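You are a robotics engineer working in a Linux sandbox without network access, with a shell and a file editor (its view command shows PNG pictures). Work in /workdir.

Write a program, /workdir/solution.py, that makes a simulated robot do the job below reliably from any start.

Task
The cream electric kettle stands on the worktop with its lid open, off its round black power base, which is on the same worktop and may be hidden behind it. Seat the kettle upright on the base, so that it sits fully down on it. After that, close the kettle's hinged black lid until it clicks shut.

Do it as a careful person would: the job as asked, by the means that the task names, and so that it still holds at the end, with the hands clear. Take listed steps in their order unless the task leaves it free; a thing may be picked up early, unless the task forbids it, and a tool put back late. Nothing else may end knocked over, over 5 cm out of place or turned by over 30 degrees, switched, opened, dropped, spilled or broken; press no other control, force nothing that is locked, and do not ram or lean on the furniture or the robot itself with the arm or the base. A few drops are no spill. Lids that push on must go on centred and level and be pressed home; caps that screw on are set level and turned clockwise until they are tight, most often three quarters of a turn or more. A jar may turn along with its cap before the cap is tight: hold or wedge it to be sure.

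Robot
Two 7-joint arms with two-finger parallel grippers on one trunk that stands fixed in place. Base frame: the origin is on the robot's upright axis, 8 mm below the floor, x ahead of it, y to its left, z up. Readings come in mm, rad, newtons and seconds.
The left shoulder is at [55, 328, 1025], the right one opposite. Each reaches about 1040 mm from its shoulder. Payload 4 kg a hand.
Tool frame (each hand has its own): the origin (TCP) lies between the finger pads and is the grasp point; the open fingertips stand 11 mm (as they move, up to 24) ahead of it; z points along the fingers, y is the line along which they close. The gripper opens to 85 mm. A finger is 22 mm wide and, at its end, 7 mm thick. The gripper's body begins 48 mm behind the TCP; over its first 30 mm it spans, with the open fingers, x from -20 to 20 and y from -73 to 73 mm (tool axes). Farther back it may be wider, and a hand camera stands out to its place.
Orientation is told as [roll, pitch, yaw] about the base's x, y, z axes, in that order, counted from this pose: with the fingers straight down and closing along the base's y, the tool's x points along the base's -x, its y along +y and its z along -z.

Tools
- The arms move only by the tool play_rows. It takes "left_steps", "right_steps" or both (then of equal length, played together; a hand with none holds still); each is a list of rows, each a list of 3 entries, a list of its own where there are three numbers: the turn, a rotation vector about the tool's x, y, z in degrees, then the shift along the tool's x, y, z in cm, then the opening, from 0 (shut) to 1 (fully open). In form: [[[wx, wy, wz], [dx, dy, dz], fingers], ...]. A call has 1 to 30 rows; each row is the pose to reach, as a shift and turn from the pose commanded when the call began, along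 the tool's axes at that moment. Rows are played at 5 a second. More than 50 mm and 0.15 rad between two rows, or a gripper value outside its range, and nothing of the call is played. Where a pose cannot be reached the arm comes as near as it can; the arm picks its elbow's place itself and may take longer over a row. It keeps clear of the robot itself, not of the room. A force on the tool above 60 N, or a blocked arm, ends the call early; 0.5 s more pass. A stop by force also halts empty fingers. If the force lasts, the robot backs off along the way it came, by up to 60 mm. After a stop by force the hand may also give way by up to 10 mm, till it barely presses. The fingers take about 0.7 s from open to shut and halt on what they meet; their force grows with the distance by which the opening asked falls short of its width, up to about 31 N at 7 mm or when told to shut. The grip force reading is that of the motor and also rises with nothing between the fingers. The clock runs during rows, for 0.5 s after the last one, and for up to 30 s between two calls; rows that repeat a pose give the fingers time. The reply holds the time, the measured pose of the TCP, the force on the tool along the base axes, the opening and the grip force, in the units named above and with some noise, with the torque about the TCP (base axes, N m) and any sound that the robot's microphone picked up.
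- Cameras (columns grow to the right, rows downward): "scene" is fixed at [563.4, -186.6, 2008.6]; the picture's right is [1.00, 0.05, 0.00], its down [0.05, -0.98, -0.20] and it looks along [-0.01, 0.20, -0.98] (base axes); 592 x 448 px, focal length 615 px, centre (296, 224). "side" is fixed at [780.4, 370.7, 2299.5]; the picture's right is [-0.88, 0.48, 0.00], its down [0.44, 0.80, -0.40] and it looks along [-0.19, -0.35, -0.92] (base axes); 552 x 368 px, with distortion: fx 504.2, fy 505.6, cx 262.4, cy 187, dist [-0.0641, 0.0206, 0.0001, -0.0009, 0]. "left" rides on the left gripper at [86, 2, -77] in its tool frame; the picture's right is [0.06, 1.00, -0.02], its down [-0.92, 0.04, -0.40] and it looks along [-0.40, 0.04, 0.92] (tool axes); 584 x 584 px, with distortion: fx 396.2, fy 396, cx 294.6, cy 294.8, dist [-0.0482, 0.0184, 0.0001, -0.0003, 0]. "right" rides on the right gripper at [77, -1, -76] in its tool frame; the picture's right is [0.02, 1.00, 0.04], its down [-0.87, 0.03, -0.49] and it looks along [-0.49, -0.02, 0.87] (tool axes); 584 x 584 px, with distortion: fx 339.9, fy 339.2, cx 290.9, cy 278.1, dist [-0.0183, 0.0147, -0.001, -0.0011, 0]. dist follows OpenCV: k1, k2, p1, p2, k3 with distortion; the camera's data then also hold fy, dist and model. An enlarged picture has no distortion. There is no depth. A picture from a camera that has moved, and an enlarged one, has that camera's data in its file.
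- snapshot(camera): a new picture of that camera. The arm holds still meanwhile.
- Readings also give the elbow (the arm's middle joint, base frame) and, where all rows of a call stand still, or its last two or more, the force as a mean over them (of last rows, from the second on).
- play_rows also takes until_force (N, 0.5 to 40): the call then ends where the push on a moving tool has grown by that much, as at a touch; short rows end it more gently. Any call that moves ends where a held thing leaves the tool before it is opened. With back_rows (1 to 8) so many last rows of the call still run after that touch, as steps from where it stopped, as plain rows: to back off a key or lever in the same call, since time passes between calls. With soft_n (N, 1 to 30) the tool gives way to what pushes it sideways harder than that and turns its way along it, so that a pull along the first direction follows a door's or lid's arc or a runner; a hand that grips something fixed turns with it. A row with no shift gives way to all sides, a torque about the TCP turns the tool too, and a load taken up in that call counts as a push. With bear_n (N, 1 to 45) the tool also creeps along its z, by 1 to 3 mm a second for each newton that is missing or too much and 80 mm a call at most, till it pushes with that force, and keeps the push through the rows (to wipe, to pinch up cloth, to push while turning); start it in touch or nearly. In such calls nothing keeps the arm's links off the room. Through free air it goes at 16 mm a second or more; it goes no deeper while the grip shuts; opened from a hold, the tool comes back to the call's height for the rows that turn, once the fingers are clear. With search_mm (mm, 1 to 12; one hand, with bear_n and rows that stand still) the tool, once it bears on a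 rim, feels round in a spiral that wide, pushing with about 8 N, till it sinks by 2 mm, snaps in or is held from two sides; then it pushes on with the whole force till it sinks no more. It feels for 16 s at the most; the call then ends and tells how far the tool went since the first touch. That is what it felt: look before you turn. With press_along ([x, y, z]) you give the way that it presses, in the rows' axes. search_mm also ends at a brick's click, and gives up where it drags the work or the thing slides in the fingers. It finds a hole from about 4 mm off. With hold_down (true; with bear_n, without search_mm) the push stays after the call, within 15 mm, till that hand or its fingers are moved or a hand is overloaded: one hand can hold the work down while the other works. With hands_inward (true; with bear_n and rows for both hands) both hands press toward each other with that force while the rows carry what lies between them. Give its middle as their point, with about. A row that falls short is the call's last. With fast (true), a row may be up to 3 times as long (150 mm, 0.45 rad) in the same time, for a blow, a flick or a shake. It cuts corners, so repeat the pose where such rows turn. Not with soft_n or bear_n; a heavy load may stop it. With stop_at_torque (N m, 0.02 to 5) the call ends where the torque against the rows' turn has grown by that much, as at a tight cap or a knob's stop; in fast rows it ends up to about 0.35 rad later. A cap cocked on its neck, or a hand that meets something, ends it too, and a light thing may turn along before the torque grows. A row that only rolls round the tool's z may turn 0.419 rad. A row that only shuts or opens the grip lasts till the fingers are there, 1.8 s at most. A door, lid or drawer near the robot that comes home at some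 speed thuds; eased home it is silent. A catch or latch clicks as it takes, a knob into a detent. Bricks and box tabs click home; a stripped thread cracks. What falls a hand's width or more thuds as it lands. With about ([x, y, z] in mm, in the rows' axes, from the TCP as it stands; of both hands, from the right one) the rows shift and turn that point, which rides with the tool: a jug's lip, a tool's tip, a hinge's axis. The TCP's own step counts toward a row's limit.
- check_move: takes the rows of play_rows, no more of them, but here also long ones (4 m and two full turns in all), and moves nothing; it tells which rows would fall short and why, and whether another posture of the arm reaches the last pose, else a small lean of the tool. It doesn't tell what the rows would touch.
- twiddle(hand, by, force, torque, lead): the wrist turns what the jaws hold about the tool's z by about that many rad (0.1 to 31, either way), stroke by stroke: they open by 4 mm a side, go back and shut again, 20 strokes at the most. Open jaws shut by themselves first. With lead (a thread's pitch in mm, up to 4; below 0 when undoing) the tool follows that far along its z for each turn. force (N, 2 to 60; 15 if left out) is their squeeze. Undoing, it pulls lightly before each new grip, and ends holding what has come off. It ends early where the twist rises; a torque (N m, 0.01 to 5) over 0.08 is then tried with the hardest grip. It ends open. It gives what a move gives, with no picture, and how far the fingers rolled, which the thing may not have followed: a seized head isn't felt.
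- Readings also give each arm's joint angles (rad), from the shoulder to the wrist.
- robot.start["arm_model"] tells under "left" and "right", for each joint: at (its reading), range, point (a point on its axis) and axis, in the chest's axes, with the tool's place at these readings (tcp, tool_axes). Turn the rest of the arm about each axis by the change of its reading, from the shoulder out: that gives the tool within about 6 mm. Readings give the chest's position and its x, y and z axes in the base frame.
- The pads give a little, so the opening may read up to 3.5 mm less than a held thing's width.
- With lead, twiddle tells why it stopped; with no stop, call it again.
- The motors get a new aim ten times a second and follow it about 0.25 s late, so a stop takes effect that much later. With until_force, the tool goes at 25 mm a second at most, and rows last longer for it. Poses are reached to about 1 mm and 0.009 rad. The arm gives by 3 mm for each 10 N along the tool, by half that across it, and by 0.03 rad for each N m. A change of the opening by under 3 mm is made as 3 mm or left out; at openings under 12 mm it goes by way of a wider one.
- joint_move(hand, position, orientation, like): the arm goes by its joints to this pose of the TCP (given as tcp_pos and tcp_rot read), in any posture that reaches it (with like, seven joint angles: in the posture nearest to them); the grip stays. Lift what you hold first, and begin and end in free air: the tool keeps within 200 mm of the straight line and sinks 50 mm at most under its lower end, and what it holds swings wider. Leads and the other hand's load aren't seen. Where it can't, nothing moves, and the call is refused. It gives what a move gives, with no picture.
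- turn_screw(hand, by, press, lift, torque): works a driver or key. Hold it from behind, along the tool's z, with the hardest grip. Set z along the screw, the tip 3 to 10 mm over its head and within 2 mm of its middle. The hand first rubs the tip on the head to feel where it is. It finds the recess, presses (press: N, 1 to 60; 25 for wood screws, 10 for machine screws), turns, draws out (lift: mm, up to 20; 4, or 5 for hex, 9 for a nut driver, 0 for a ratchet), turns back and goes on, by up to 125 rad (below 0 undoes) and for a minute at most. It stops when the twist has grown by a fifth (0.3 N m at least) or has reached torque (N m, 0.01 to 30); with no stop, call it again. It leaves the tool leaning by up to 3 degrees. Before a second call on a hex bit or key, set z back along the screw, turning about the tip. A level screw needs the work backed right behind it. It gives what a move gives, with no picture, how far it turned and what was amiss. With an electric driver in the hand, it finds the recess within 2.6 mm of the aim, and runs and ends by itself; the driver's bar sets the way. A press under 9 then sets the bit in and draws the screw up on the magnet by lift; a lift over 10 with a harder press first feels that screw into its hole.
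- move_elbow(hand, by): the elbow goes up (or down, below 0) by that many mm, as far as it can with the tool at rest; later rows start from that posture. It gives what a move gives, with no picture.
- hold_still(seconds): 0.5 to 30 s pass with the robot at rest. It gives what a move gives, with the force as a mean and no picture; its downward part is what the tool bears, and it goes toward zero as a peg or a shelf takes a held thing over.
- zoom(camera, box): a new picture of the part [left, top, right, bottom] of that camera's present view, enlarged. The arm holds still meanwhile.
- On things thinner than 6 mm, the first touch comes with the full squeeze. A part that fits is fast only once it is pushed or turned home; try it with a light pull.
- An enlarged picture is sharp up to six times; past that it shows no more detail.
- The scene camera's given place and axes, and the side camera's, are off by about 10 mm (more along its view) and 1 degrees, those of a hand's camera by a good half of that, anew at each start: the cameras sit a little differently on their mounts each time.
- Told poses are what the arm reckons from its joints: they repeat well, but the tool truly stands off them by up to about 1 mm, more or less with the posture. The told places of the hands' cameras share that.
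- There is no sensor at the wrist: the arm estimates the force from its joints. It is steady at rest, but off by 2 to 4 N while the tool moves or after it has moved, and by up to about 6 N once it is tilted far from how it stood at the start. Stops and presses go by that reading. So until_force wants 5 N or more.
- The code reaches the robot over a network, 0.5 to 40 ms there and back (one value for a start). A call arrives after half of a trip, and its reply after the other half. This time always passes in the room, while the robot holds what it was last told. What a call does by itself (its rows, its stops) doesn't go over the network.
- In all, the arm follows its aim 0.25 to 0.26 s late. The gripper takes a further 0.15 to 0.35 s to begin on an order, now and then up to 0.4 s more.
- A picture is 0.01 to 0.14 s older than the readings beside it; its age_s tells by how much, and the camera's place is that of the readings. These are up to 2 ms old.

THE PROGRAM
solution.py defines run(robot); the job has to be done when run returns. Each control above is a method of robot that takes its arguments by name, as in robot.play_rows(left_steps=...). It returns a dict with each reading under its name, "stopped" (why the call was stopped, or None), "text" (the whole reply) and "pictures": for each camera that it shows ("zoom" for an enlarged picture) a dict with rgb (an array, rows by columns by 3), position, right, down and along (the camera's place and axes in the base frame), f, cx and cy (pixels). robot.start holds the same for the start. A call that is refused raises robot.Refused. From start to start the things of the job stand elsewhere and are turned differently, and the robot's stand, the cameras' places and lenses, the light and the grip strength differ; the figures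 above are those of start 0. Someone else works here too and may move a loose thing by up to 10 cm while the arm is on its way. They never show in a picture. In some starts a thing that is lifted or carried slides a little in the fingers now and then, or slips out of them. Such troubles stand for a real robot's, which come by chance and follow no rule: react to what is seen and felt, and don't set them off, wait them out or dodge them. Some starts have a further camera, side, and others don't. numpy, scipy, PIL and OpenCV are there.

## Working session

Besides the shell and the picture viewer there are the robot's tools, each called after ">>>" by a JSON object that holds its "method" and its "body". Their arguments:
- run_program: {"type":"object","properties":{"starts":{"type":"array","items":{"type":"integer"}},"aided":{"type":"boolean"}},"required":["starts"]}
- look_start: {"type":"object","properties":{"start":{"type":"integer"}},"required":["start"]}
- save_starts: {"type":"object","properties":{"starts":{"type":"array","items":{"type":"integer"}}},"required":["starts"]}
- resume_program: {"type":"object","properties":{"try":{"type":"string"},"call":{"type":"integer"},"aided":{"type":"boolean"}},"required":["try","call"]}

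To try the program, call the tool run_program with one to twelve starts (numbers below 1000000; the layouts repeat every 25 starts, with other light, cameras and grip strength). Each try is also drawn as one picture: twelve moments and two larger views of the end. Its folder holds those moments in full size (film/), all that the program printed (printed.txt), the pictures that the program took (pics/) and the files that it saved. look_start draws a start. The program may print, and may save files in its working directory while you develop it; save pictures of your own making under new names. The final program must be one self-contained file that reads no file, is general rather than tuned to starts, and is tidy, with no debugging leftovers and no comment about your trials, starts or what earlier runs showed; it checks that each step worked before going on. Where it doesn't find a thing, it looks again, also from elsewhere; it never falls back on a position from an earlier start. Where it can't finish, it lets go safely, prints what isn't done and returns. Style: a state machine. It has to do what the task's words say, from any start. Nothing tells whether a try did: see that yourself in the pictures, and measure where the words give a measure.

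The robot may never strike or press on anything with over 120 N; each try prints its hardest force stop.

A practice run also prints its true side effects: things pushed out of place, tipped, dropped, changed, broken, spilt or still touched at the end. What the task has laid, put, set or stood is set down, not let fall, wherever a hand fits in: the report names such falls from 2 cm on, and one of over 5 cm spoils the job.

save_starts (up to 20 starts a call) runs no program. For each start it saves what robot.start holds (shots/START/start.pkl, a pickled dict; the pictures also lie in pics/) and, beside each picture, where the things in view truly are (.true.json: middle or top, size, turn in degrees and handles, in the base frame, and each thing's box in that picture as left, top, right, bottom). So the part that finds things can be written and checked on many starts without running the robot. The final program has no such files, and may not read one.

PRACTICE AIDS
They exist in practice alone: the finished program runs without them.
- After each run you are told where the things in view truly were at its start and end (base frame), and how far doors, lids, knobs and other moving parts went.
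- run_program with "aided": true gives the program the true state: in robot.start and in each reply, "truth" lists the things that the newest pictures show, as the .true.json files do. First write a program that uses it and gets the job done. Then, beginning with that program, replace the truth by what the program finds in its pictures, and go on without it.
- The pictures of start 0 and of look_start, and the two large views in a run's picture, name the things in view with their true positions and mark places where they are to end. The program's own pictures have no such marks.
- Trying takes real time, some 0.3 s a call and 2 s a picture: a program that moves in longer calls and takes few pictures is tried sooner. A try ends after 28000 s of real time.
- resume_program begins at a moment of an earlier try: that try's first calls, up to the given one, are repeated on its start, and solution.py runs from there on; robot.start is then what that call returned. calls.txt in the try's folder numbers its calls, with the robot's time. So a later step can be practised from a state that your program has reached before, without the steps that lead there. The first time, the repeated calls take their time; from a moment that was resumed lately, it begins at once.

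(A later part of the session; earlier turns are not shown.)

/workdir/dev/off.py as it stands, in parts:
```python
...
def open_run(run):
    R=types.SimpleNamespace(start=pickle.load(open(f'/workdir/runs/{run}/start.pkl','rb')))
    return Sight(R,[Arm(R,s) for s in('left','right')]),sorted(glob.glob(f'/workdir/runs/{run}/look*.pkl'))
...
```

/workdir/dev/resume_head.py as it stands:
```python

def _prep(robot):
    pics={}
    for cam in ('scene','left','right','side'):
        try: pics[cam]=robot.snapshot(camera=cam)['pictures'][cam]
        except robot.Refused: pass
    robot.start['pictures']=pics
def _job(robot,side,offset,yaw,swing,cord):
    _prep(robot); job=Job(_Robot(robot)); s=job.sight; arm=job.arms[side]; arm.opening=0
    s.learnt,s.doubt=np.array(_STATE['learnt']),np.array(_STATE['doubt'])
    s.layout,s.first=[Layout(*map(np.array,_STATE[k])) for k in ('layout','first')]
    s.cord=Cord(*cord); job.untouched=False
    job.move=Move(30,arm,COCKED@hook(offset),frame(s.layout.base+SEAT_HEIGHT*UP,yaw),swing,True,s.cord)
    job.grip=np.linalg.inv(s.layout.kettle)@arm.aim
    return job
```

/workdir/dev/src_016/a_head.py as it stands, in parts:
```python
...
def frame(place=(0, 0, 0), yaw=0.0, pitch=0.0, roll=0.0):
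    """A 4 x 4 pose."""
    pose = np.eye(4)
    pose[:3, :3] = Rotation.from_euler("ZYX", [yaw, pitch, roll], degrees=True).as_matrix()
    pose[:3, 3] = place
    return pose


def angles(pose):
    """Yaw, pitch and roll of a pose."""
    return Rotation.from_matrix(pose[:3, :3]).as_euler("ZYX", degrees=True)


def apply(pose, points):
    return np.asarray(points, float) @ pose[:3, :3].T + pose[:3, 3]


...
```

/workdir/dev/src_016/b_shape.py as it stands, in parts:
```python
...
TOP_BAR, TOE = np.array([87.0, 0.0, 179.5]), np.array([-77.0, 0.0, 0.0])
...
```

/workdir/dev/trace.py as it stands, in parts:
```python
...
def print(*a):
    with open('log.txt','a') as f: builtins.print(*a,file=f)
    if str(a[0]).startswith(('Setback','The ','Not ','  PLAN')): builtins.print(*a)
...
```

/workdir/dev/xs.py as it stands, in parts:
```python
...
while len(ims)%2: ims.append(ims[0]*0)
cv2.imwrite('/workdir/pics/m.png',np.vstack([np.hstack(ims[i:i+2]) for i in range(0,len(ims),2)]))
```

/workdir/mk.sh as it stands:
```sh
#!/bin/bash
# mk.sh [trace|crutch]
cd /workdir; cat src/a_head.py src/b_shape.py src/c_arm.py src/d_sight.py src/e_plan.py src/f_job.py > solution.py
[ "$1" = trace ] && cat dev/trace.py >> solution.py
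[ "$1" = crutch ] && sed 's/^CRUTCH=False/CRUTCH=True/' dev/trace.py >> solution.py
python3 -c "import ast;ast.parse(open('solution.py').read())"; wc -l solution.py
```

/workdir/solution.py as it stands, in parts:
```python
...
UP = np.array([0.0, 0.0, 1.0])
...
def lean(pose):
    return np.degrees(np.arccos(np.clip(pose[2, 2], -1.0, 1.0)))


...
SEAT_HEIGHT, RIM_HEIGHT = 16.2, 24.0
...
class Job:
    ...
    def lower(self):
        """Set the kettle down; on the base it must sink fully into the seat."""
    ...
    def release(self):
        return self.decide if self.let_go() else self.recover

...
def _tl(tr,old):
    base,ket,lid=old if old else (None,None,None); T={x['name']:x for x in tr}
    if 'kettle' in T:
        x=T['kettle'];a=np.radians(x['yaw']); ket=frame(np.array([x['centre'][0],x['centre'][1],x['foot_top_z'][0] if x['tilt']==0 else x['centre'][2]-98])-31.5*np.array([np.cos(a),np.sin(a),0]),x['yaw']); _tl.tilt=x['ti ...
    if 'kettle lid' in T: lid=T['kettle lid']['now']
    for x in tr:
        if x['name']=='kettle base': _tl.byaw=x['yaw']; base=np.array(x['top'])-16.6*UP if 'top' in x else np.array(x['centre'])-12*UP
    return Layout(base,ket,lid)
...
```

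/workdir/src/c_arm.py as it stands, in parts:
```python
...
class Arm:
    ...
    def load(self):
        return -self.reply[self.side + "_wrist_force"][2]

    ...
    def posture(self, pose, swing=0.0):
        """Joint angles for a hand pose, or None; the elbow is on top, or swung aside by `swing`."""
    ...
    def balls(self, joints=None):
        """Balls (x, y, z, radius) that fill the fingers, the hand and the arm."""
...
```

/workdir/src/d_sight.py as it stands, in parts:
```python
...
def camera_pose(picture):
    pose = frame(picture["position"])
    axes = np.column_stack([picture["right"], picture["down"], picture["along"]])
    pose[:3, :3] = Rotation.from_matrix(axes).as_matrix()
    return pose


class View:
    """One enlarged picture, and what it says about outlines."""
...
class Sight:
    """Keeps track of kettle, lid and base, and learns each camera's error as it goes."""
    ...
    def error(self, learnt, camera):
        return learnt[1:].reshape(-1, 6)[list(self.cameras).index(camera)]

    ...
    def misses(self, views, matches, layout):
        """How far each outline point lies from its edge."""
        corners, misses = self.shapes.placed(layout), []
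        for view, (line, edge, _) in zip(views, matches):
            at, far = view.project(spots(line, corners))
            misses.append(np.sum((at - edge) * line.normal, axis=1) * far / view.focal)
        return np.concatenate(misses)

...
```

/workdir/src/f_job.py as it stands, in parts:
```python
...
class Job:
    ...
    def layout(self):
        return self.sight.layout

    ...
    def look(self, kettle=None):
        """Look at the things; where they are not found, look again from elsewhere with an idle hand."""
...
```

```bash
cd /workdir && ls runs/041_start608238/pics | grep -c "zoom.png"; grep -c zoom runs/041_start608238/calls.txt; cat runs/041_start608238/pics/$(ls runs/041_start608238/pics | grep zoom.json | head -1); ls runs/041_start608238/pics | head -8 | tr '\n' ' '; python3 -c "
import pickle;d=pickle.load(open('runs/042_start608238/start.pkl','rb'));print(list(d['pictures']))"
```

```text
252
252
{"position": [294.7, 521.2, 1788.3], "right": [-0.8494, -0.5277, 0.0], "down": [-0.3543, 0.5704, -0.741], "along": [0.391, -0.6295, -0.6715], "f": 699.8, "cx": 336.6, "cy": 193.3, "age_s": 0.111}000_left.json 000_left.png 000_right.json 000_right.png 000_scene.json 000_scene.png 000_side.json 000_side.png ['scene', 'right', 'left', 'side']
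```

```bash
cd /workdir && cat > dev/t_clean.py <<'E'
# t_clean.py RUN TRACERUN LAST : replay the looks of a clean run from its pictures
exec(open('/workdir/dev/off.py').read())
run=sys.argv[1]; S,_=open_run(sys.argv[2])
files=iter(sorted(glob.glob(f'/workdir/runs/{run}/pics/*_zoom.png')))
groups=[]
for k,g in itertools.groupby([l.split() for l in open(f'/workdir/runs/{run}/calls.txt')],key=lambda l:l[3]):
    g=list(g)
    if k=='zoom': groups.append((int(g[0][0]),[next(files) for _ in g]))
def pic(f):
    p=json.load(open(f[:-3]+'json')); p['rgb']=cv2.imread(f)[:,:,::-1]; return p
_fit,_match=Sight.fit,Sight.match
def match(s,*a):
    m=_match(s,*a); s.ms.append(m); return m
def fit(s,views,*a):
    s.ms=[]; f=_fit(s,views,*a); M=s.ms[-len(views):]
    close=np.concatenate([m[2] for m in M])&(abs(s.misses(views,M,f.layout))<1.5); o=np.concatenate([np.where(m[0].dark,s.shapes.owner[m[0].piece],-1) for m in M])
    s.Q.append(([(int(close[o==k].sum()),int((o==k).sum())) for k in range(3)],f.layout)); return f
Sight.fit,Sight.match=fit,match
txt=lambda L:'base %s ket %s %s lid %.0f'%(L.base,L.kettle[:3,3],angles(L.kettle),L.lid)
grip=None; standing=True; n=len(S.cameras)
for call,fs in groups:
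    if call>int(sys.argv[3]): break
    P=[pic(f) for f in fs]; hands={}; balls=[]
    for c,p in zip(S.cameras,P):
        if c in S.mounts:
            arm,m=S.mounts[c]; h=hands[c]=camera_pose(p)@np.linalg.inv(m); arm.reply=dict(arm.reply); arm.reply[c+'_grip_width']=26 if grip and grip[0]==c else 50
            j=arm.posture(h); balls.append(arm.balls(j if j is not None else arm.posture(h,30)))
    E=S.layout
    if grip and np.linalg.norm(hands[grip[0]][:3,3]-grip[2][:3,3])<140 and (hands[grip[0]]@np.linalg.inv(grip[1]))[2,3]>S.learnt[0]+4: E=E._replace(kettle=hands[grip[0]]@np.linalg.inv(grip[1])); standing=False
    k=iter(range(0,len(P),n))
    def views(region):
        i=next(k,len(P)-n); return [View(c,p,S.error(S.learnt,c),np.vstack(balls),region.mean(0)) for c,p in zip(S.cameras,P[i:])]
    S.views=views; S.Q=[]; keep=(S.learnt,S.doubt,S.layout and tuple(S.layout)); ok=S.look(E,standing)
    print(call,len(P),ok,len(S.Q),[q for q,l in S.Q if l is S.layout],txt(S.layout) if ok else '')
    if not ok or len(P)>n:
        pickle.dump(dict(P=P,balls=np.vstack(balls),E=tuple(E),keep=keep,standing=standing),open('/workdir/dev/hard_%s_%d.pkl'%(run,call),'wb'))
        print('     expected',txt(E))
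        for q,l in S.Q[:4]: print('       ',q,txt(l))
    if ok:
        grip=None
        for c,h in hands.items():
            if np.linalg.norm(apply(S.layout.kettle,TOP_BAR)-h[:3,3])<40:
                g=np.linalg.inv(S.layout.kettle)@h
                if S.layout.kettle[2,3]<S.learnt[0]+3: g=frame(TOP_BAR,pitch=11)@frame(-TOP_BAR)@g
                grip=(c,g,h)
E
export OMP_NUM_THREADS=1; python3 dev/t_clean.py 041_start608238 042_start608238 410 | cut -c1-170
```

```text
11 4 True 2 [[(441, 474), (456, 597), (203, 260)]] base [893.6  71.7 925.4] ket [620.6  87.9 925.4] [0.7 0.  0. ] lid 82
21 4 True 2 [[(427, 449), (556, 701), (232, 273)]] base [891.1  69.2 919.7] ket [619.   85.3 919.7] [0.8 0.  0. ] lid 82
35 4 True 2 [[(435, 467), (489, 640), (225, 264)]] base [891.4  69.  919.5] ket [619.6  85.4 919.5] [0.7 0.  0. ] lid 82
48 4 True 2 [[(422, 448), (526, 691), (219, 267)]] base [891.3  69.  919.4] ket [619.8  85.4 919.4] [0.7 0.  0. ] lid 82
53 4 True 2 [[(377, 401), (498, 649), (119, 156)]] base [891.3  68.9 919.4] ket [571.2  99.5 919.4] [1.1 0.  0. ] lid 82
59 4 True 2 [[(373, 414), (488, 648), (176, 221)]] base [891.3  68.9 919.4] ket [571.   99.6 919.4] [1.1 0.  0. ] lid 82
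64 4 True 2 [[(332, 367), (413, 556), (140, 174)]] base [891.4  68.9 919.4] ket [571.   99.9 919.4] [1. 0. 0.] lid 82
69 4 True 2 [[(331, 369), (301, 420), (114, 145)]] base [891.4  68.9 919.4] ket [570.9  99.7 919.4] [1.1 0.  0. ] lid 82
77 4 True 2 [[(326, 357), (308, 423), (121, 149)]] base [891.6  68.9 919.3] ket [570.3  99.4 932.3] [ 0.8  0.3 -0.1] lid 82
82 4 True 2 [[(320, 342), (371, 477), (131, 155)]] base [891.8  68.8 919.3] ket [568.3  98.  957.7] [ 1.1  0.7 -0.1] lid 82
87 4 True 4 [[(343, 372), (250, 359), (115, 154)]] base [891.6  68.6 919.3] ket [677.1 100.4 942.7] [ 36.8 -10.5   0.5] lid 3
92 4 True 4 [[(334, 373), (263, 385), (103, 132)]] base [891.6  68.5 919.3] ket [677.7  99.6 957.9] [37.3  0.1 -0.2] lid 3
97 8 False 12 [] 
     expected base [891.6  68.5 919.3] ket [749.4  77.2 958.6] [70.3  0.4  0.3] lid 3
        [(240, 308), (60, 262), (15, 155)] base [891.6  68.5 919.3] ket [728.7  75.4 956.8] [60.9  0.2 -3.2] lid 85
        [(241, 308), (70, 241), (10, 152)] base [891.6  68.5 919.3] ket [728.3  83.3 951.7] [62.7 -1.6 -1.8] lid 87
        [(240, 314), (60, 268), (68, 150)] base [891.6  68.5 919.3] ket [732.   76.1 953.5] [61.  -0.9 -3.8] lid 5
        [(245, 314), (71, 254), (115, 135)] base [891.6  68.4 919.3] ket [732.1  94.2 946.2] [64.6 -5.4 -1.4] lid -3
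106 8 True 4 [[(275, 306), (212, 275), (127, 157)]] base [891.8  68.4 919.3] ket [740.6 116.3 943.3] [ 50.9 -11.8   2.1] lid 3
     expected base [891.6  68.5 919.3] ket [750.2  77.2 958.6] [70.4  0.4  0.2] lid 3
        [(275, 305), (192, 253), (18, 166)] base [891.8  68.4 919.3] ket [740.9 116.4 942.9] [ 51.  -11.9   2. ] lid 79
        [(275, 305), (192, 255), (13, 168)] base [891.8  68.4 919.3] ket [740.7 116.4 943.2] [ 51.  -11.9   2.1] lid 86
        [(275, 306), (212, 275), (127, 157)] base [891.8  68.4 919.3] ket [740.6 116.3 943.3] [ 50.9 -11.8   2.1] lid 3
        [(275, 306), (211, 275), (127, 157)] base [891.8  68.4 919.3] ket [740.6 116.3 943.3] [ 50.9 -11.8   2.1] lid 3
117 4 True 4 [[(274, 297), (206, 264), (121, 148)]] base [892.   68.4 919.4] ket [740.9 115.9 943.4] [ 51.1 -11.8   1.9] lid 3
128 4 True 8 [[(417, 444), (416, 545), (135, 171)]] base [891.8  68.3 919.4] ket [668.7  79.9 920.2] [52.   0.1  0. ] lid 3
139 4 True 4 [[(420, 446), (453, 605), (175, 215)]] base [891.7  68.1 919.3] ket [668.8  79.8 919.8] [51.9  0.   0. ] lid 3
149 4 True 4 [[(383, 411), (504, 650), (165, 204)]] base [891.7  68.2 919.2] ket [668.9  79.9 919.4] [52. -0.  0.] lid 3
163 4 True 4 [[(364, 396), (521, 665), (163, 209)]] base [891.6  68.3 919.2] ket [668.8  80.2 919.7] [51.9 -0.1  0. ] lid 3
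173 4 True 4 [[(437, 472), (474, 631), (172, 211)]] base [891.6  68.3 919.2] ket [668.7  79.9 919.9] [52.   0.   0.1] lid 2
178 4 True 4 [[(434, 461), (519, 661), (158, 197)]] base [891.6  68.4 919.3] ket [668.7  80.  919.9] [52.   0.   0.1] lid 3
183 4 True 4 [[(405, 433), (436, 575), (128, 167)]] base [891.5  68.4 919.3] ket [668.8  80.1 919.8] [51.9  0.   0.1] lid 2
188 4 True 4 [[(392, 422), (301, 436), (120, 147)]] base [891.5  68.4 919.3] ket [668.8  80.  919.7] [51.8 -0.   0. ] lid 3
196 4 True 4 [[(369, 399), (249, 369), (109, 137)]] base [891.5  68.3 919.3] ket [667.8  76.9 934.8] [51.6  0.6 -0.3] lid 3
201 4 True 4 [[(360, 384), (260, 364), (109, 141)]] base [891.5  68.3 919.3] ket [666.6  76.4 957.2] [51.4  0.4  0. ] lid 2
206 4 True 4 [[(274, 303), (321, 377), (88, 128)]] base [891.6  68.2 919.3] ket [728.   53.9 964.1] [91.1  3.8  6.3] lid 2
211 8 False 12 [] 
     expected base [891.6  68.2 919.3] ket [833.3  59.1 959.6] [132.7   0.   -0.3] lid 2
        [(191, 205), (126, 401), (18, 213)] base [891.7  68.2 919.3] ket [787.6  49.8 950.4] [113.8  -6.    6.1] lid 77
        [(196, 208), (113, 392), (28, 212)] base [891.7  68.2 919.3] ket [787.2  50.3 950.4] [113.4  -6.2   5.7] lid 77
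        [(194, 205), (128, 391), (32, 208)] base [891.7  68.1 919.3] ket [787.5  49.3 950.7] [114.1  -5.8   6.4] lid 66
        [(192, 203), (131, 395), (28, 208)] base [891.7  68.1 919.3] ket [787.7  49.6 950.7] [114.2  -5.8   6.4] lid 66
220 8 False 12 [] 
     expected base [891.6  68.2 919.3] ket [832.8  58.6 957.6] [132.6  -0.1  -0.2] lid 2
        [(175, 194), (144, 416), (19, 212)] base [891.7  68.  919.3] ket [793.3  48.8 947.7] [117.9  -4.8   7.1] lid 79
        [(182, 201), (139, 395), (20, 210)] base [891.7  68.  919.3] ket [788.2  47.3 948.3] [115.3  -4.9   7.3] lid 80
        [(174, 193), (134, 396), (26, 195)] base [891.7  68.  919.3] ket [793.5  49.2 947.5] [117.7  -4.9   6.9] lid 41
        [(180, 199), (140, 388), (22, 193)] base [891.6  68.1 919.3] ket [787.3  47.6 947.3] [115.8  -5.6   8.3] lid 45
231 8 False 12 [] 
     expected base [891.6  68.2 919.3] ket [832.7  58.6 957.4] [132.6  -0.1  -0.2] lid 2
        [(186, 201), (141, 401), (4, 195)] base [891.8  68.1 919.4] ket [789.6  46.  947. ] [115.2  -4.    6.8] lid 83
        [(195, 210), (103, 392), (30, 199)] base [891.5  68.3 919.4] ket [786.8  49.5 943.6] [111.7  -5.7   3. ] lid 92
        [(187, 202), (148, 417), (35, 135)] base [891.8  68.1 919.4] ket [790.3  45.5 948.9] [115.5  -3.5   6.6] lid 0
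        [(189, 204), (137, 405), (36, 136)] base [891.8  68.1 919.3] ket [790.7  45.1 949.1] [114.9  -3.    5.9] lid -0
246 8 True 8 [[(413, 433), (545, 666), (131, 164)]] base [892.1  68.  919.3] ket [611.9  58.9 919.9] [95.8 -0.1 -0. ] lid 3
     expected base [891.6  68.2 919.3] ket [728.   53.9 964.1] [91.1  3.8  6.3] lid 2
        [(257, 277), (82, 718), (6, 273)] base [891.7  68.1 919.3] ket [734.2  64.8 936.1] [96.6  1.3 -3.7] lid 80
        [(257, 276), (98, 740), (7, 277)] base [891.6  68.1 919.4] ket [740.6  65.8 936.7] [100.6   1.8  -6.8] lid 82
        [(270, 289), (96, 743), (15, 202)] base [891.7  68.1 919.4] ket [735.   66.3 934.9] [94.4  0.3 -6.5] lid 7
        [(265, 284), (86, 744), (13, 202)] base [891.6  68.1 919.4] ket [740.   66.2 935.9] [98.3  1.2 -7.6] lid 6
264 4 True 4 [[(492, 527), (427, 536), (176, 223)]] base [891.8  67.9 919.3] ket [612.2  58.9 919.9] [95.8 -0.  -0.1] lid 3
274 4 True 4 [[(461, 487), (574, 703), (166, 204)]] base [891.9  68.  919.2] ket [612.1  59.1 919.5] [95.8 -0.1 -0. ] lid 3
288 4 True 4 [[(469, 507), (527, 636), (165, 208)]] base [891.9  68.3 919.1] ket [612.2  59.4 919.8] [95.8 -0.2 -0.1] lid 3
299 4 True 4 [[(378, 404), (455, 540), (189, 242)]] base [891.9  68.3 919. ] ket [612.3  59.4 919.5] [95.8 -0.1 -0.1] lid 3
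304 4 True 4 [[(401, 427), (451, 541), (177, 227)]] base [892.   68.2 919. ] ket [612.4  59.3 919.4] [95.8 -0.1 -0.1] lid 3
309 4 True 4 [[(462, 489), (408, 507), (161, 195)]] base [892.   68.2 918.9] ket [612.4  59.4 919.5] [95.8 -0.1 -0.1] lid 3
314 4 True 4 [[(457, 483), (355, 450), (162, 198)]] base [892.   68.1 918.9] ket [612.3  59.3 919.6] [95.8 -0.1 -0.1] lid 3
319 4 True 4 [[(484, 511), (226, 308), (148, 177)]] base [892.   68.2 918.9] ket [612.3  59.4 919.7] [95.8 -0.1 -0.1] lid 3
327 4 True 4 [[(482, 507), (221, 297), (159, 185)]] base [892.   68.3 918.9] ket [613.7  56.9 934.6] [95.6  0.7 -0.4] lid 4
332 4 True 4 [[(452, 473), (226, 300), (159, 185)]] base [892.   68.3 918.8] ket [612.9  55.9 955.8] [95.6  0.3  0.2] lid 3
337 4 True 4 [[(381, 402), (219, 288), (150, 177)]] base [891.9  68.3 918.9] ket [688.7  31.3 955.5] [107.3   0.1   0. ] lid 3
342 4 True 4 [[(315, 327), (253, 310), (144, 169)]] base [892.1  68.3 918.9] ket [764.8   6.6 955.3] [119.3   0.2   0.1] lid 3
347 4 True 4 [[(285, 296), (250, 300), (151, 168)]] base [891.9  68.3 918.9] ket [843.  -17.4 957.3] [132.    0.3   0.1] lid 3
357 4 True 4 [[(203, 232), (241, 272), (148, 171)]] base [891.7  68.2 919. ] ket [923.5  23.5 955.4] [131.8   0.   -0.6] lid 3
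362 4 True 4 [[(187, 209), (229, 250), (151, 177)]] base [891.7  68.1 919.1] ket [923.4  23.1 946. ] [131.7   3.4   0.4] lid 3
367 4 True 4 [[(165, 183), (240, 273), (160, 178)]] base [891.6  68.2 919.1] ket [914.6  35.8 944.2] [131.7   3.4   0.4] lid 3
372 4 True 4 [[(144, 162), (264, 297), (156, 177)]] base [891.7  68.2 919.2] ket [906.3  46.8 946.1] [131.5   3.7   0.2] lid 3
377 4 True 4 [[(133, 152), (264, 303), (154, 179)]] base [892.2  69.1 919.2] ket [902.7  52.1 950.1] [130.6   6.   -0.1] lid 3
382 4 True 4 [[(135, 154), (271, 304), (149, 175)]] base [893.   71.1 919.3] ket [899.3  58.4 949.8] [129.6   5.9  -0.7] lid 3
387 4 True 4 [[(146, 166), (294, 317), (151, 176)]] base [892.7  77.1 919.3] ket [896.3  69.1 947.9] [130.2   4.8  -0.7] lid 3
392 4 True 4 [[(152, 168), (302, 321), (149, 176)]] base [887.5  81.9 919.3] ket [892.9  77.4 946.4] [132.2   3.7   0.2] lid 3
397 4 True 4 [[(147, 170), (304, 318), (156, 176)]] base [881.6  88.  919.3] ket [889.   83.6 944.7] [132.    3.3  -0. ] lid 3
402 4 True 4 [[(219, 241), (265, 300), (151, 164)]] base [881.1  88.1 919.4] ket [917.4  27.4 950.3] [132.3  -2.6  -0.2] lid 3
```

```bash
cd /workdir && cat > dev/crop3.py <<'E'
# crop3.py RUN x,y,z cams(0..3) call... : crops from a clean run
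import cv2,numpy as np,sys,glob,json,itertools
run=sys.argv[1]; b=np.array(eval(sys.argv[2]),float); files=iter(sorted(glob.glob(f'/workdir/runs/{run}/pics/*_zoom.png'))); F={}
for l in open(f'/workdir/runs/{run}/calls.txt'):
    if 'zoom' in l: F[int(l.split()[0])]=next(files)
ims=[]
for n in map(int,sys.argv[4:]):
    for c in sys.argv[3]:
        f=F[n+int(c)]; p=json.load(open(f[:-3]+'json')); g=cv2.GaussianBlur(cv2.imread(f),(0,0),0.6)
        l=(b-p['position'])@np.column_stack([p['right'],p['down'],p['along']]); u=p['f']*l[:2]/l[2]+(p['cx'],p['cy']); s=1.4/(p['f']/l[2])
        im=cv2.warpAffine(np.uint8(255*np.clip(g/130.,0,1)**0.55),np.array([[s,0,220-s*u[0]],[0,s,170-s*u[1]]]),(440,340),flags=cv2.INTER_CUBIC)
        cv2.putText(im,'%d %s'%(n,c),(4,16),0,0.5,(0,0,255),1); ims.append(im)
while len(ims)%3: ims.append(ims[0]*0)
cv2.imwrite('/workdir/pics/m.png',np.vstack([np.hstack(ims[i:i+3]) for i in range(0,len(ims),3)]))
E
python3 dev/crop3.py 041_start608238 900,130,960 023 367 382 397
```

```text
(no output)
```

View /workdir/pics/m.png

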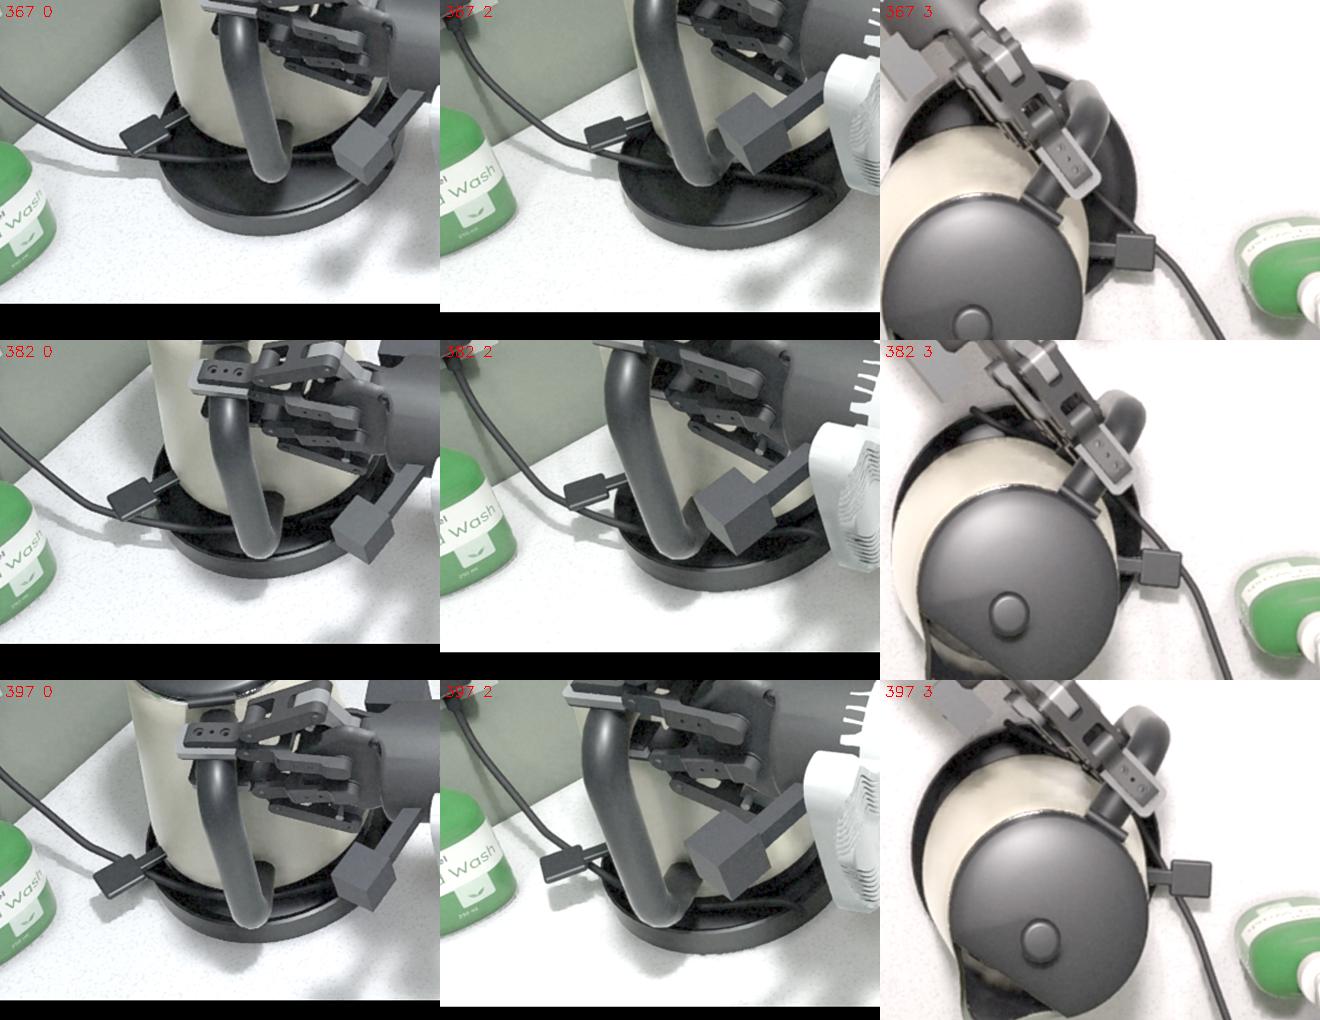

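```bash
cd /workdir && cat > dev/exp9.py <<'E'

def _begin(robot):
    job=_job(robot,1,70,132,-30,(124,33,.5)); s=job.sight
    r=robot.snapshot(camera='left'); T=_tl(r['truth'],tuple(s.layout))
    s.look(T,False); s.look(s.layout,False); arm=job.move.arm
    job.grip=np.linalg.inv(s.layout.kettle)@arm.aim
    return job
def run(robot):
    job=_begin(robot)
    for i in range(3):
        job.move=job.move._replace(goal=frame(job.layout.base+SEAT_HEIGHT*UP,angles(job.layout.kettle)[0])); job.misfits=0
        nxt=job.lower(); print('The next',nxt.__name__,job.layout.kettle[:3,3]-job.layout.base,lean(job.layout.kettle),job.layout.base)
        if nxt.__name__=='release': job.release(); print('The seated',job.seated,job.layout.kettle[:3,3]-job.layout.base,lean(job.layout.kettle)); break
E
./mk.sh trace; cat dev/state608.py dev/resume_head.py dev/exp9.py >> solution.py; python3 dev/t_replay.py 2>&1 | head -0; cat dev/t_replay.py
```

```text
1349 solution.py
# t_replay.py SRC OUT runs...
import sys
exec(open('/workdir/dev/off.py').read().replace('/workdir/src/','/workdir/%s/'%sys.argv[1]))
_match,_fit=Sight.match,Sight.fit
def match(s,*a):
    m=_match(s,*a); s.ms.append(m); return m
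def fit(s,views,*a):
    s.ms=[]; f=_fit(s,views,*a); M=s.ms[-len(views):]
    close=np.concatenate([m[2] for m in M])&(abs(s.misses(views,M,f.layout))<1.5); o=np.concatenate([np.where(m[0].dark,s.shapes.owner[m[0].piece],-1) for m in M])
    s.q[id(f.layout)]=(f.layout,[(int(close[o==k].sum()),int((o==k).sum())) for k in range(3)]); return f
Sight.match,Sight.fit=match,fit
out=[]
for run in sys.argv[3:]:
    skip=('side',) if run.endswith('-') else (); S,files=open_run(run.rstrip('-'))
    for i,f in enumerate(files):
        d=pickle.load(open(f,'rb')); k=iter(range(len(d['rec']))); S.q={}
        S.views=lambda region: mkviews(S,d,min(next(k,9),len(d['rec'])-1),skip)
        E=d['expected'] and S.layout and Layout(*d['expected'])._replace(base=S.layout.base)
        t=time.process_time(); ok=S.look(E,d['standing'])
        out.append((run,i,ok,S.q[id(S.layout)][1] if ok else None,S.layout and tuple(S.layout),d['truth'],time.process_time()-t))
pickle.dump(out,open('/tmp/%s.pkl'%sys.argv[2],'wb'))
```

>>> {"method": "resume_program", "body": {"try": "041_start608238", "call": 386, "aided": true}}

```text
start 608238: the program crashed; ended at 776 s after 51 calls; force stops 0; side effects: kettle tipped; picture: runs/045_start608238/film.png
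truly, at the start (base frame, mm): kettle middle [651.0, 84.0, 1017.0], turned 1.0 degrees; kettle base top [891.0, 67.0, 936.0], turned -172.0 degrees; kettle lid middle [673.0, 85.0, 1176.0], turned to 82.0 degrees (shut 0.0, open 82.0); towel warmer door middle [694.0, -361.0, 1118.0], turned to 0.0 degrees (shut 0.0, open 110.0); sponge middle [523.0, 265.0, 936.0]; dish cloth middle [850.0, -354.0, 1260.0], its own corners [[710.0, -224.0, 1261.0], [719.0, -484.0, 1261.0], [981.0, -479.0, 1260.0], [973.0, -219.0, 1262.0]], 100% lying open; top right counter drawer middle [713.0, -387.0, 797.0], slid to 0.0 (shut 0.0, open 475.0); kettle switch middle [677.0, -12.0, 941.0], turned to -0.0 degrees (shut 0.0, open 14.0)
truly, at the end (base frame, mm): kettle middle [867.0, 240.0, 1004.0], turned 93.0 degrees; kettle base top [894.0, 66.0, 936.0], turned -171.0 degrees; kettle lid middle [971.0, 226.0, 980.0], turned to 2.8 degrees (shut 0.0, open 82.0); kettle base plug middle [1059.0, 188.0, 1069.0], turned -87.0 degrees; soap dispenser pump middle [999.0, 275.0, 1081.0], slid to -0.0 (shut 0.0, open 13.0); kettle base cord middle [922.0, 123.0, 969.0]; soap dispenser middle [1000.0, 265.0, 990.0], turned -81.0 degrees; towel warmer plug middle [1070.0, -62.0, 1069.0], turned -87.0 degrees; kettle base middle [894.0, 66.0, 931.0], turned 99.0 degrees; towel warmer cord middle [1016.0, -90.0, 948.0]; sponge middle [523.0, 265.0, 936.0]; kettle switch middle [777.0, 298.0, 939.0], turned to 0.2 degrees (shut 0.0, open 14.0)
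truly, parts that move: kettle lid turns from 0 (shut) to 82 (open) degrees: 82 at the start, 2.8 to 82 on the way, 2.8 at the end; towel warmer door turns from 0 (shut) to 110 (open) degrees: 0 at the start, 0 to 0 on the way, 0 at the end; top right counter drawer slides from 0 (shut) to 475 (open) mm: 0 at the start, 0 to 0 on the way, 0 at the end; kettle switch turns from 0 (shut) to 14 (open) degrees: -0 at the start, -0 to 0.2 on the way, 0.2 at the end; soap dispenser pump slides from 0 (shut) to 13 (open) mm: -0 at the start, -0 to -0 on the way, -0 at the end
Traceback (most recent call last):
  File "solution.py", line 1378, in run
    nxt=job.lower(); print('The next',nxt.__name__,job.layout.kettle[:3,3]-job.layout.base,lean(job.layout.kettle),job.layout.base)
  File "solution.py", line 1345, in g
    def g(s): print(name.upper()); return f(s)
                                          ~^^^
  File "solution.py", line 1201, in lower
    self.bring(shifted(self.move.goal, -1.5 * UP), 4, until_force=20)
    ~~~~~~~~~~^^^^^^^^^^^^^^^^^^^^^^^^^^^^^^^^^^^^^^^^^^^^^^^^^^^^^^^
  File "solution.py", line 1008, in bring
    self.look(arm.pose @ np.linalg.inv(self.grip))
    ~~~~~~~~~^^^^^^^^^^^^^^^^^^^^^^^^^^^^^^^^^^^^^
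  File "solution.py", line 980, in look
    raise Setback("kettle or base was not found")
<run_path>.Setback: kettle or base was not found
```

```bash
cd /workdir && cut -c1-250 runs/045_start608238/log.txt | head
```

```text
  look 0 False x2 [(124, 254), (14, 163), (0, 1)] 15.9s ERR base [0.1 2.8 0.1] ket [-392.8 -213.7   30.7] yaw 166.9 lean 4.6/96 lid 33.0/2.8 byaw 99.0 [894.  66.] off [-418.2  -74.    17.6]
  look 1 False x2 [(123, 254), (13, 144), (0, 0)] 14.9s ERR base [0.1 2.8 0.1] ket [-390.9 -216.2   13.7] yaw 165.8 lean 7.6/96 lid 45.0/2.8 byaw 99.0 [894.  66.] off [-416.4  -76.5    0.6]
LOWER
    play right 734.0 [928.5, 137.5, 1122.8] F [-1.9, 2.2, -1.2] w 0.0 20.5 [ 0.8  1.2  1.   0.8  0.3 -0.4  0.5]    
    play right 737.1 [984.5, 134.1, 1126.2] F [-1.2, 1.5, -0.4] w 0.0 19.7 [ 0.5  1.4  0.7  0.2  1.4 -0.1 -0.5]   OOR 
  look 2 False x2 [(48, 162), (52, 278), (7, 11)] 12.5s ERR base [-0.2  3.2  0.2] ket [  16.7 -146.2   14.6] yaw -47.9 lean 6.3/96 lid 9.2/2.8 byaw 99.0 [894.  66.] off [-8.4 -6.9  1.4]
  look 3 False x2 [(57, 185), (37, 183), (9, 12)] 13.0s ERR base [-7.5 11.2  0.2] ket [  11.3 -139.5   13.9] yaw -62.3 lean 6.0/96 lid 2.0/2.8 byaw 99.0 [894.  66.] off [-6.6 -8.2  0.7]
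  look 4 False x2 [(69, 190), (37, 208), (9, 13)] 12.3s ERR base [0.4 3.1 0.2] ket [  13.5 -143.8   22.2] yaw -64.4 lean 5.7/96 lid 2.7/2.8 byaw 99.0 [894.  66.] off [-12.2  -4.4   9. ]
```

View /workdir/runs/045_start608238/film.png

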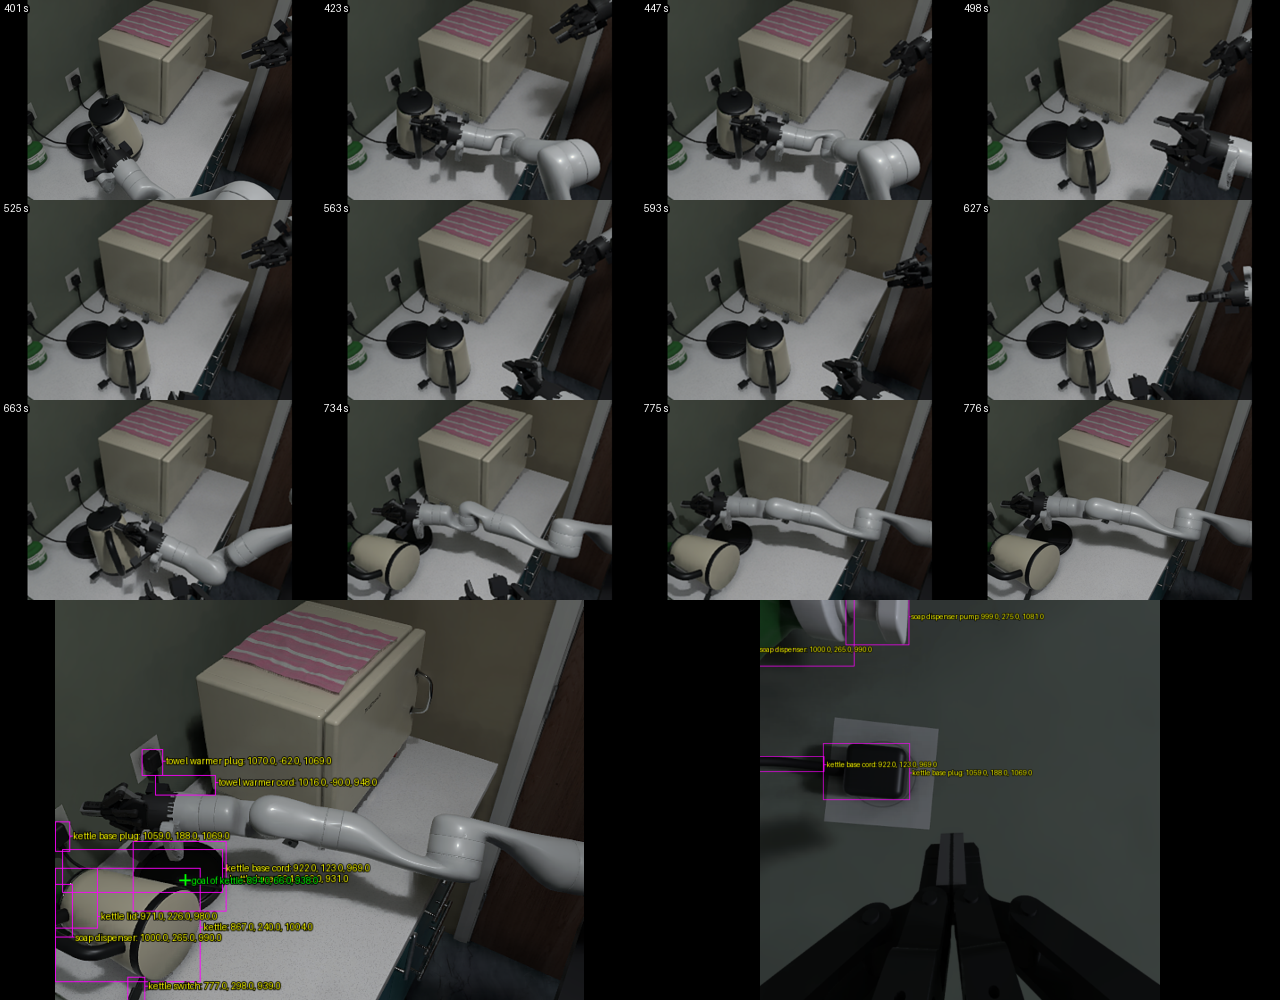

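```bash
cd /workdir && ./mk.sh && wc -l solution.py src/*.py && cat src/a_head.py src/b_shape.py
```

```text
1281 solution.py
  1281 solution.py
    76 src/a_head.py
   103 src/b_shape.py
   173 src/c_arm.py
   343 src/d_sight.py
   228 src/e_plan.py
   358 src/f_job.py
  2562 total
"""Seat the electric kettle on its power base, then click its lid shut.

The kettle and the base are found by fitting their outlines to the pictures of
all cameras.  The kettle is carried by the top bar of its handle with one finger
through the loop, which holds it level.  Lengths are in mm, angles in degrees
(joint angles in rad), places in the robot's base frame.
"""
import itertools
from collections import namedtuple

import cv2
import numpy as np
from scipy.linalg import block_diag
from scipy.ndimage import gaussian_filter1d, map_coordinates, maximum_filter
from scipy.spatial import ConvexHull
from scipy.spatial.transform import Rotation

UP = np.array([0.0, 0.0, 1.0])


class Setback(Exception):
    """A step did not work out."""


# ---------------------------------------------------------------- geometry

def unit(v):
    return v / np.maximum(np.linalg.norm(v, axis=-1, keepdims=True), 1e-9)


def wrap(angle):
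    return (angle + 180.0) % 360.0 - 180.0


def frame(place=(0, 0, 0), yaw=0.0, pitch=0.0, roll=0.0):
    """A 4 x 4 pose."""
    pose = np.eye(4)
    pose[:3, :3] = Rotation.from_euler("ZYX", [yaw, pitch, roll], degrees=True).as_matrix()
    pose[:3, 3] = place
    return pose


def angles(pose):
    """Yaw, pitch and roll of a pose."""
    return Rotation.from_matrix(pose[:3, :3]).as_euler("ZYX", degrees=True)


def apply(pose, points):
    return np.asarray(points, float) @ pose[:3, :3].T + pose[:3, 3]


def shifted(pose, by):
    return frame(by) @ pose


def between(a, b, share):
    turn = angles(a) + share * wrap(angles(b) - angles(a))
    return frame(a[:3, 3] + share * (b[:3, 3] - a[:3, 3]), *turn)


def apart(a, b):
    """Distance and angle between two poses."""
    turn = Rotation.from_matrix(a[:3, :3].T @ b[:3, :3]).magnitude()
    return np.linalg.norm(a[:3, 3] - b[:3, 3]), np.degrees(turn)


def steps(a, b, length, angle):
    """How many steps of at most that length and angle lead from a to b."""
    distance, turn = apart(a, b)
    return max(1, int(np.ceil(max(distance / length, turn / angle))))


def lean(pose):
    return np.degrees(np.arccos(np.clip(pose[2, 2], -1.0, 1.0)))


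# ------------------------------------------------------------------ shapes

# The kettle's frame has its origin in the middle of the foot and x toward the handle.
# The lid's frame has its origin in the hinge.  Profiles list (radius, height).
BASE_PROFILE = [(89.7, 1.5), (90, 22.5)]
FOOT_PROFILE = [(77.8, 2), (77.8, 15)]
BODY_PROFILE = [(78.5, 16.5), (77.3, 40), (73, 90), (68, 140), (59.5, 195.8)]
MOUTH_PROFILE = [(58.5, 195.5), (58.5, 196.3)]
LID_PROFILE = [(53.2, -6), (59, -1.2), (57.8, 2.2), (45.7, 5.7), (20, 9)]
KNOB_PROFILE = [(11.2, 19.5), (11.2, 25.5), (8.5, 27.5)]
HANDLE_LINE = [(60, 177.5, 11.5), (84.5, 180, 11.8), (102.5, 179.7, 11.8), (115, 171, 11.8), (121.2, 158, 11.6),
               (124, 115, 11.1), (126.4, 71, 10.6), (122, 56.7, 10.6), (111, 46.5, 10.7),
               (72.5, 35.8, 11)]  # x, z, half thickness
HANDLE_WIDTH = 22.2
HINGE = (61.6, 0.0, 199.0)
LID_MIDDLE, LID_FRONT, KNOB_MIDDLE = -61.3, -102.3, -75.0
SWITCH_BEARING, SWITCH_BOX = -60.0, [(96.7, 125.6), (-12.4, 12.4), (21, 24)]
SPOUT = [(-88, 9, 201), (-88, 9, 194), (-34, 51, 198), (-34, 51, 190), (-65, 12, 160)]

TOP_BAR, TOE = np.array([87.0, 0.0, 179.5]), np.array([-77.0, 0.0, 0.0])
LID_OPEN, LID_RESTING = 82.0, 3.0
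SEAT_HEIGHT, RIM_HEIGHT = 16.2, 24.0

BASE, KETTLE, LID = range(3)
DARK, VAGUE, PALE = -1, 0, 1

Layout = namedtuple("Layout", "base kettle lid")  # the base's place, the kettle's pose, the lid's angle


def frames(layout):
    """The poses of base, kettle and lid."""
    return np.array([frame(layout.base), layout.kettle, layout.kettle @ frame(HINGE, pitch=layout.lid)])


def lathe(profile, x=0.0, sides=48):
    turn = np.linspace(0, 2 * np.pi, sides, endpoint=False)
    return np.vstack([np.column_stack([x + r * np.cos(turn), r * np.sin(turn), np.full(sides, z)])
                      for r, z in profile])


def handle_pieces():
    line = np.array([(x, 0, z) for x, z, _ in HANDLE_LINE], float)
    along = unit(np.diff(line, axis=0))
    across = np.cross(unit(np.vstack([along[:1], along]) + np.vstack([along, along[-1:]])), (0, 1, 0))
    circle = lathe([(1, 0)], sides=16)
    rings = [middle + circle[:, :1] * half * out + circle * (0, HANDLE_WIDTH / 2, 0)
             for middle, out, (_, _, half) in zip(line, across, HANDLE_LINE)]
    return [np.vstack(pair) for pair in zip(rings, rings[1:])]


class Shapes:
    """Base, kettle and lid as convex pieces, each with an owner and a shade."""

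    def __init__(self):
        switch = apply(frame(yaw=SWITCH_BEARING), list(itertools.product(*SWITCH_BOX)))
        pieces = [(BASE, DARK, lathe(BASE_PROFILE)),
                  (KETTLE, DARK, lathe(FOOT_PROFILE)),
                  (KETTLE, PALE, lathe(BODY_PROFILE)),
                  (KETTLE, PALE, lathe(MOUTH_PROFILE)),
                  (KETTLE, VAGUE, np.vstack([SPOUT, np.multiply(SPOUT, (1, -1, 1))])),
                  (KETTLE, DARK, switch),
                  *[(KETTLE, DARK, piece) for piece in handle_pieces()],
                  (LID, DARK, np.maximum(lathe(LID_PROFILE, LID_MIDDLE), (LID_FRONT, -np.inf, -np.inf))),
                  (LID, DARK, lathe(KNOB_PROFILE, KNOB_MIDDLE, 16))]
        owners, shades, corners = zip(*pieces)
        faces = [np.unique(ConvexHull(points).equations.round(4), axis=0) for points in corners]
        self.owner, self.shade = np.array(owners), np.array(shades)
        self.corners, self.faces = np.vstack(corners), faces
        self.piece = np.repeat(np.arange(len(pieces)), [len(points) for points in corners])

    def placed(self, layout):
        """All corners in the base frame."""
        corners = np.empty_like(self.corners)
        for owner, pose in enumerate(frames(layout)):
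            own = self.owner[self.piece] == owner
            corners[own] = apply(pose, self.corners[own])
        return corners

    def first_hit(self, layout, owners, eye, rays):
        """For each ray, the piece that it meets first and how far along; infinity where none."""
        poses = frames(layout)
        hits = np.full((len(self.faces), len(rays)), np.inf)
        for piece in np.flatnonzero(np.isin(self.owner, owners)):
            pose, faces = poses[self.owner[piece]], self.faces[piece]
            normals = faces[:, :3] @ pose[:3, :3].T
            slope = normals @ rays.T + 1e-12
            along = -(normals @ (eye - pose[:3, 3]) + faces[:, 3])[:, None] / slope
            enter = np.where(slope < 0, along, 0.0).max(axis=0)
            leave = np.where(slope > 0, along, np.inf).min(axis=0)
            hits[piece] = np.where(enter < leave, enter, np.inf)
        return hits.argmin(axis=0), hits.min(axis=0)


def kettle_balls(layout):
    """Balls (x, y, z, radius) that fill the kettle."""
    body = np.array([(0, 0, 40, 82), (0, 0, 80, 76), (0, 0, 120, 72), (0, 0, 160, 72), (-72, 0, 188, 26)]
                    + [(x, 0, z, 18) for x, z, _ in HANDLE_LINE], float)
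    lid = np.array([(x, y, 4, 22) for x in (-28, -61, -94) for y in (-40, 0, 40)] + [(KNOB_MIDDLE, 0, 20, 14)])
    for balls, pose in zip((body, lid), frames(layout)[KETTLE:]):
        balls[:, :3] = apply(pose, balls[:, :3])
    return np.vstack([body, lid])
```

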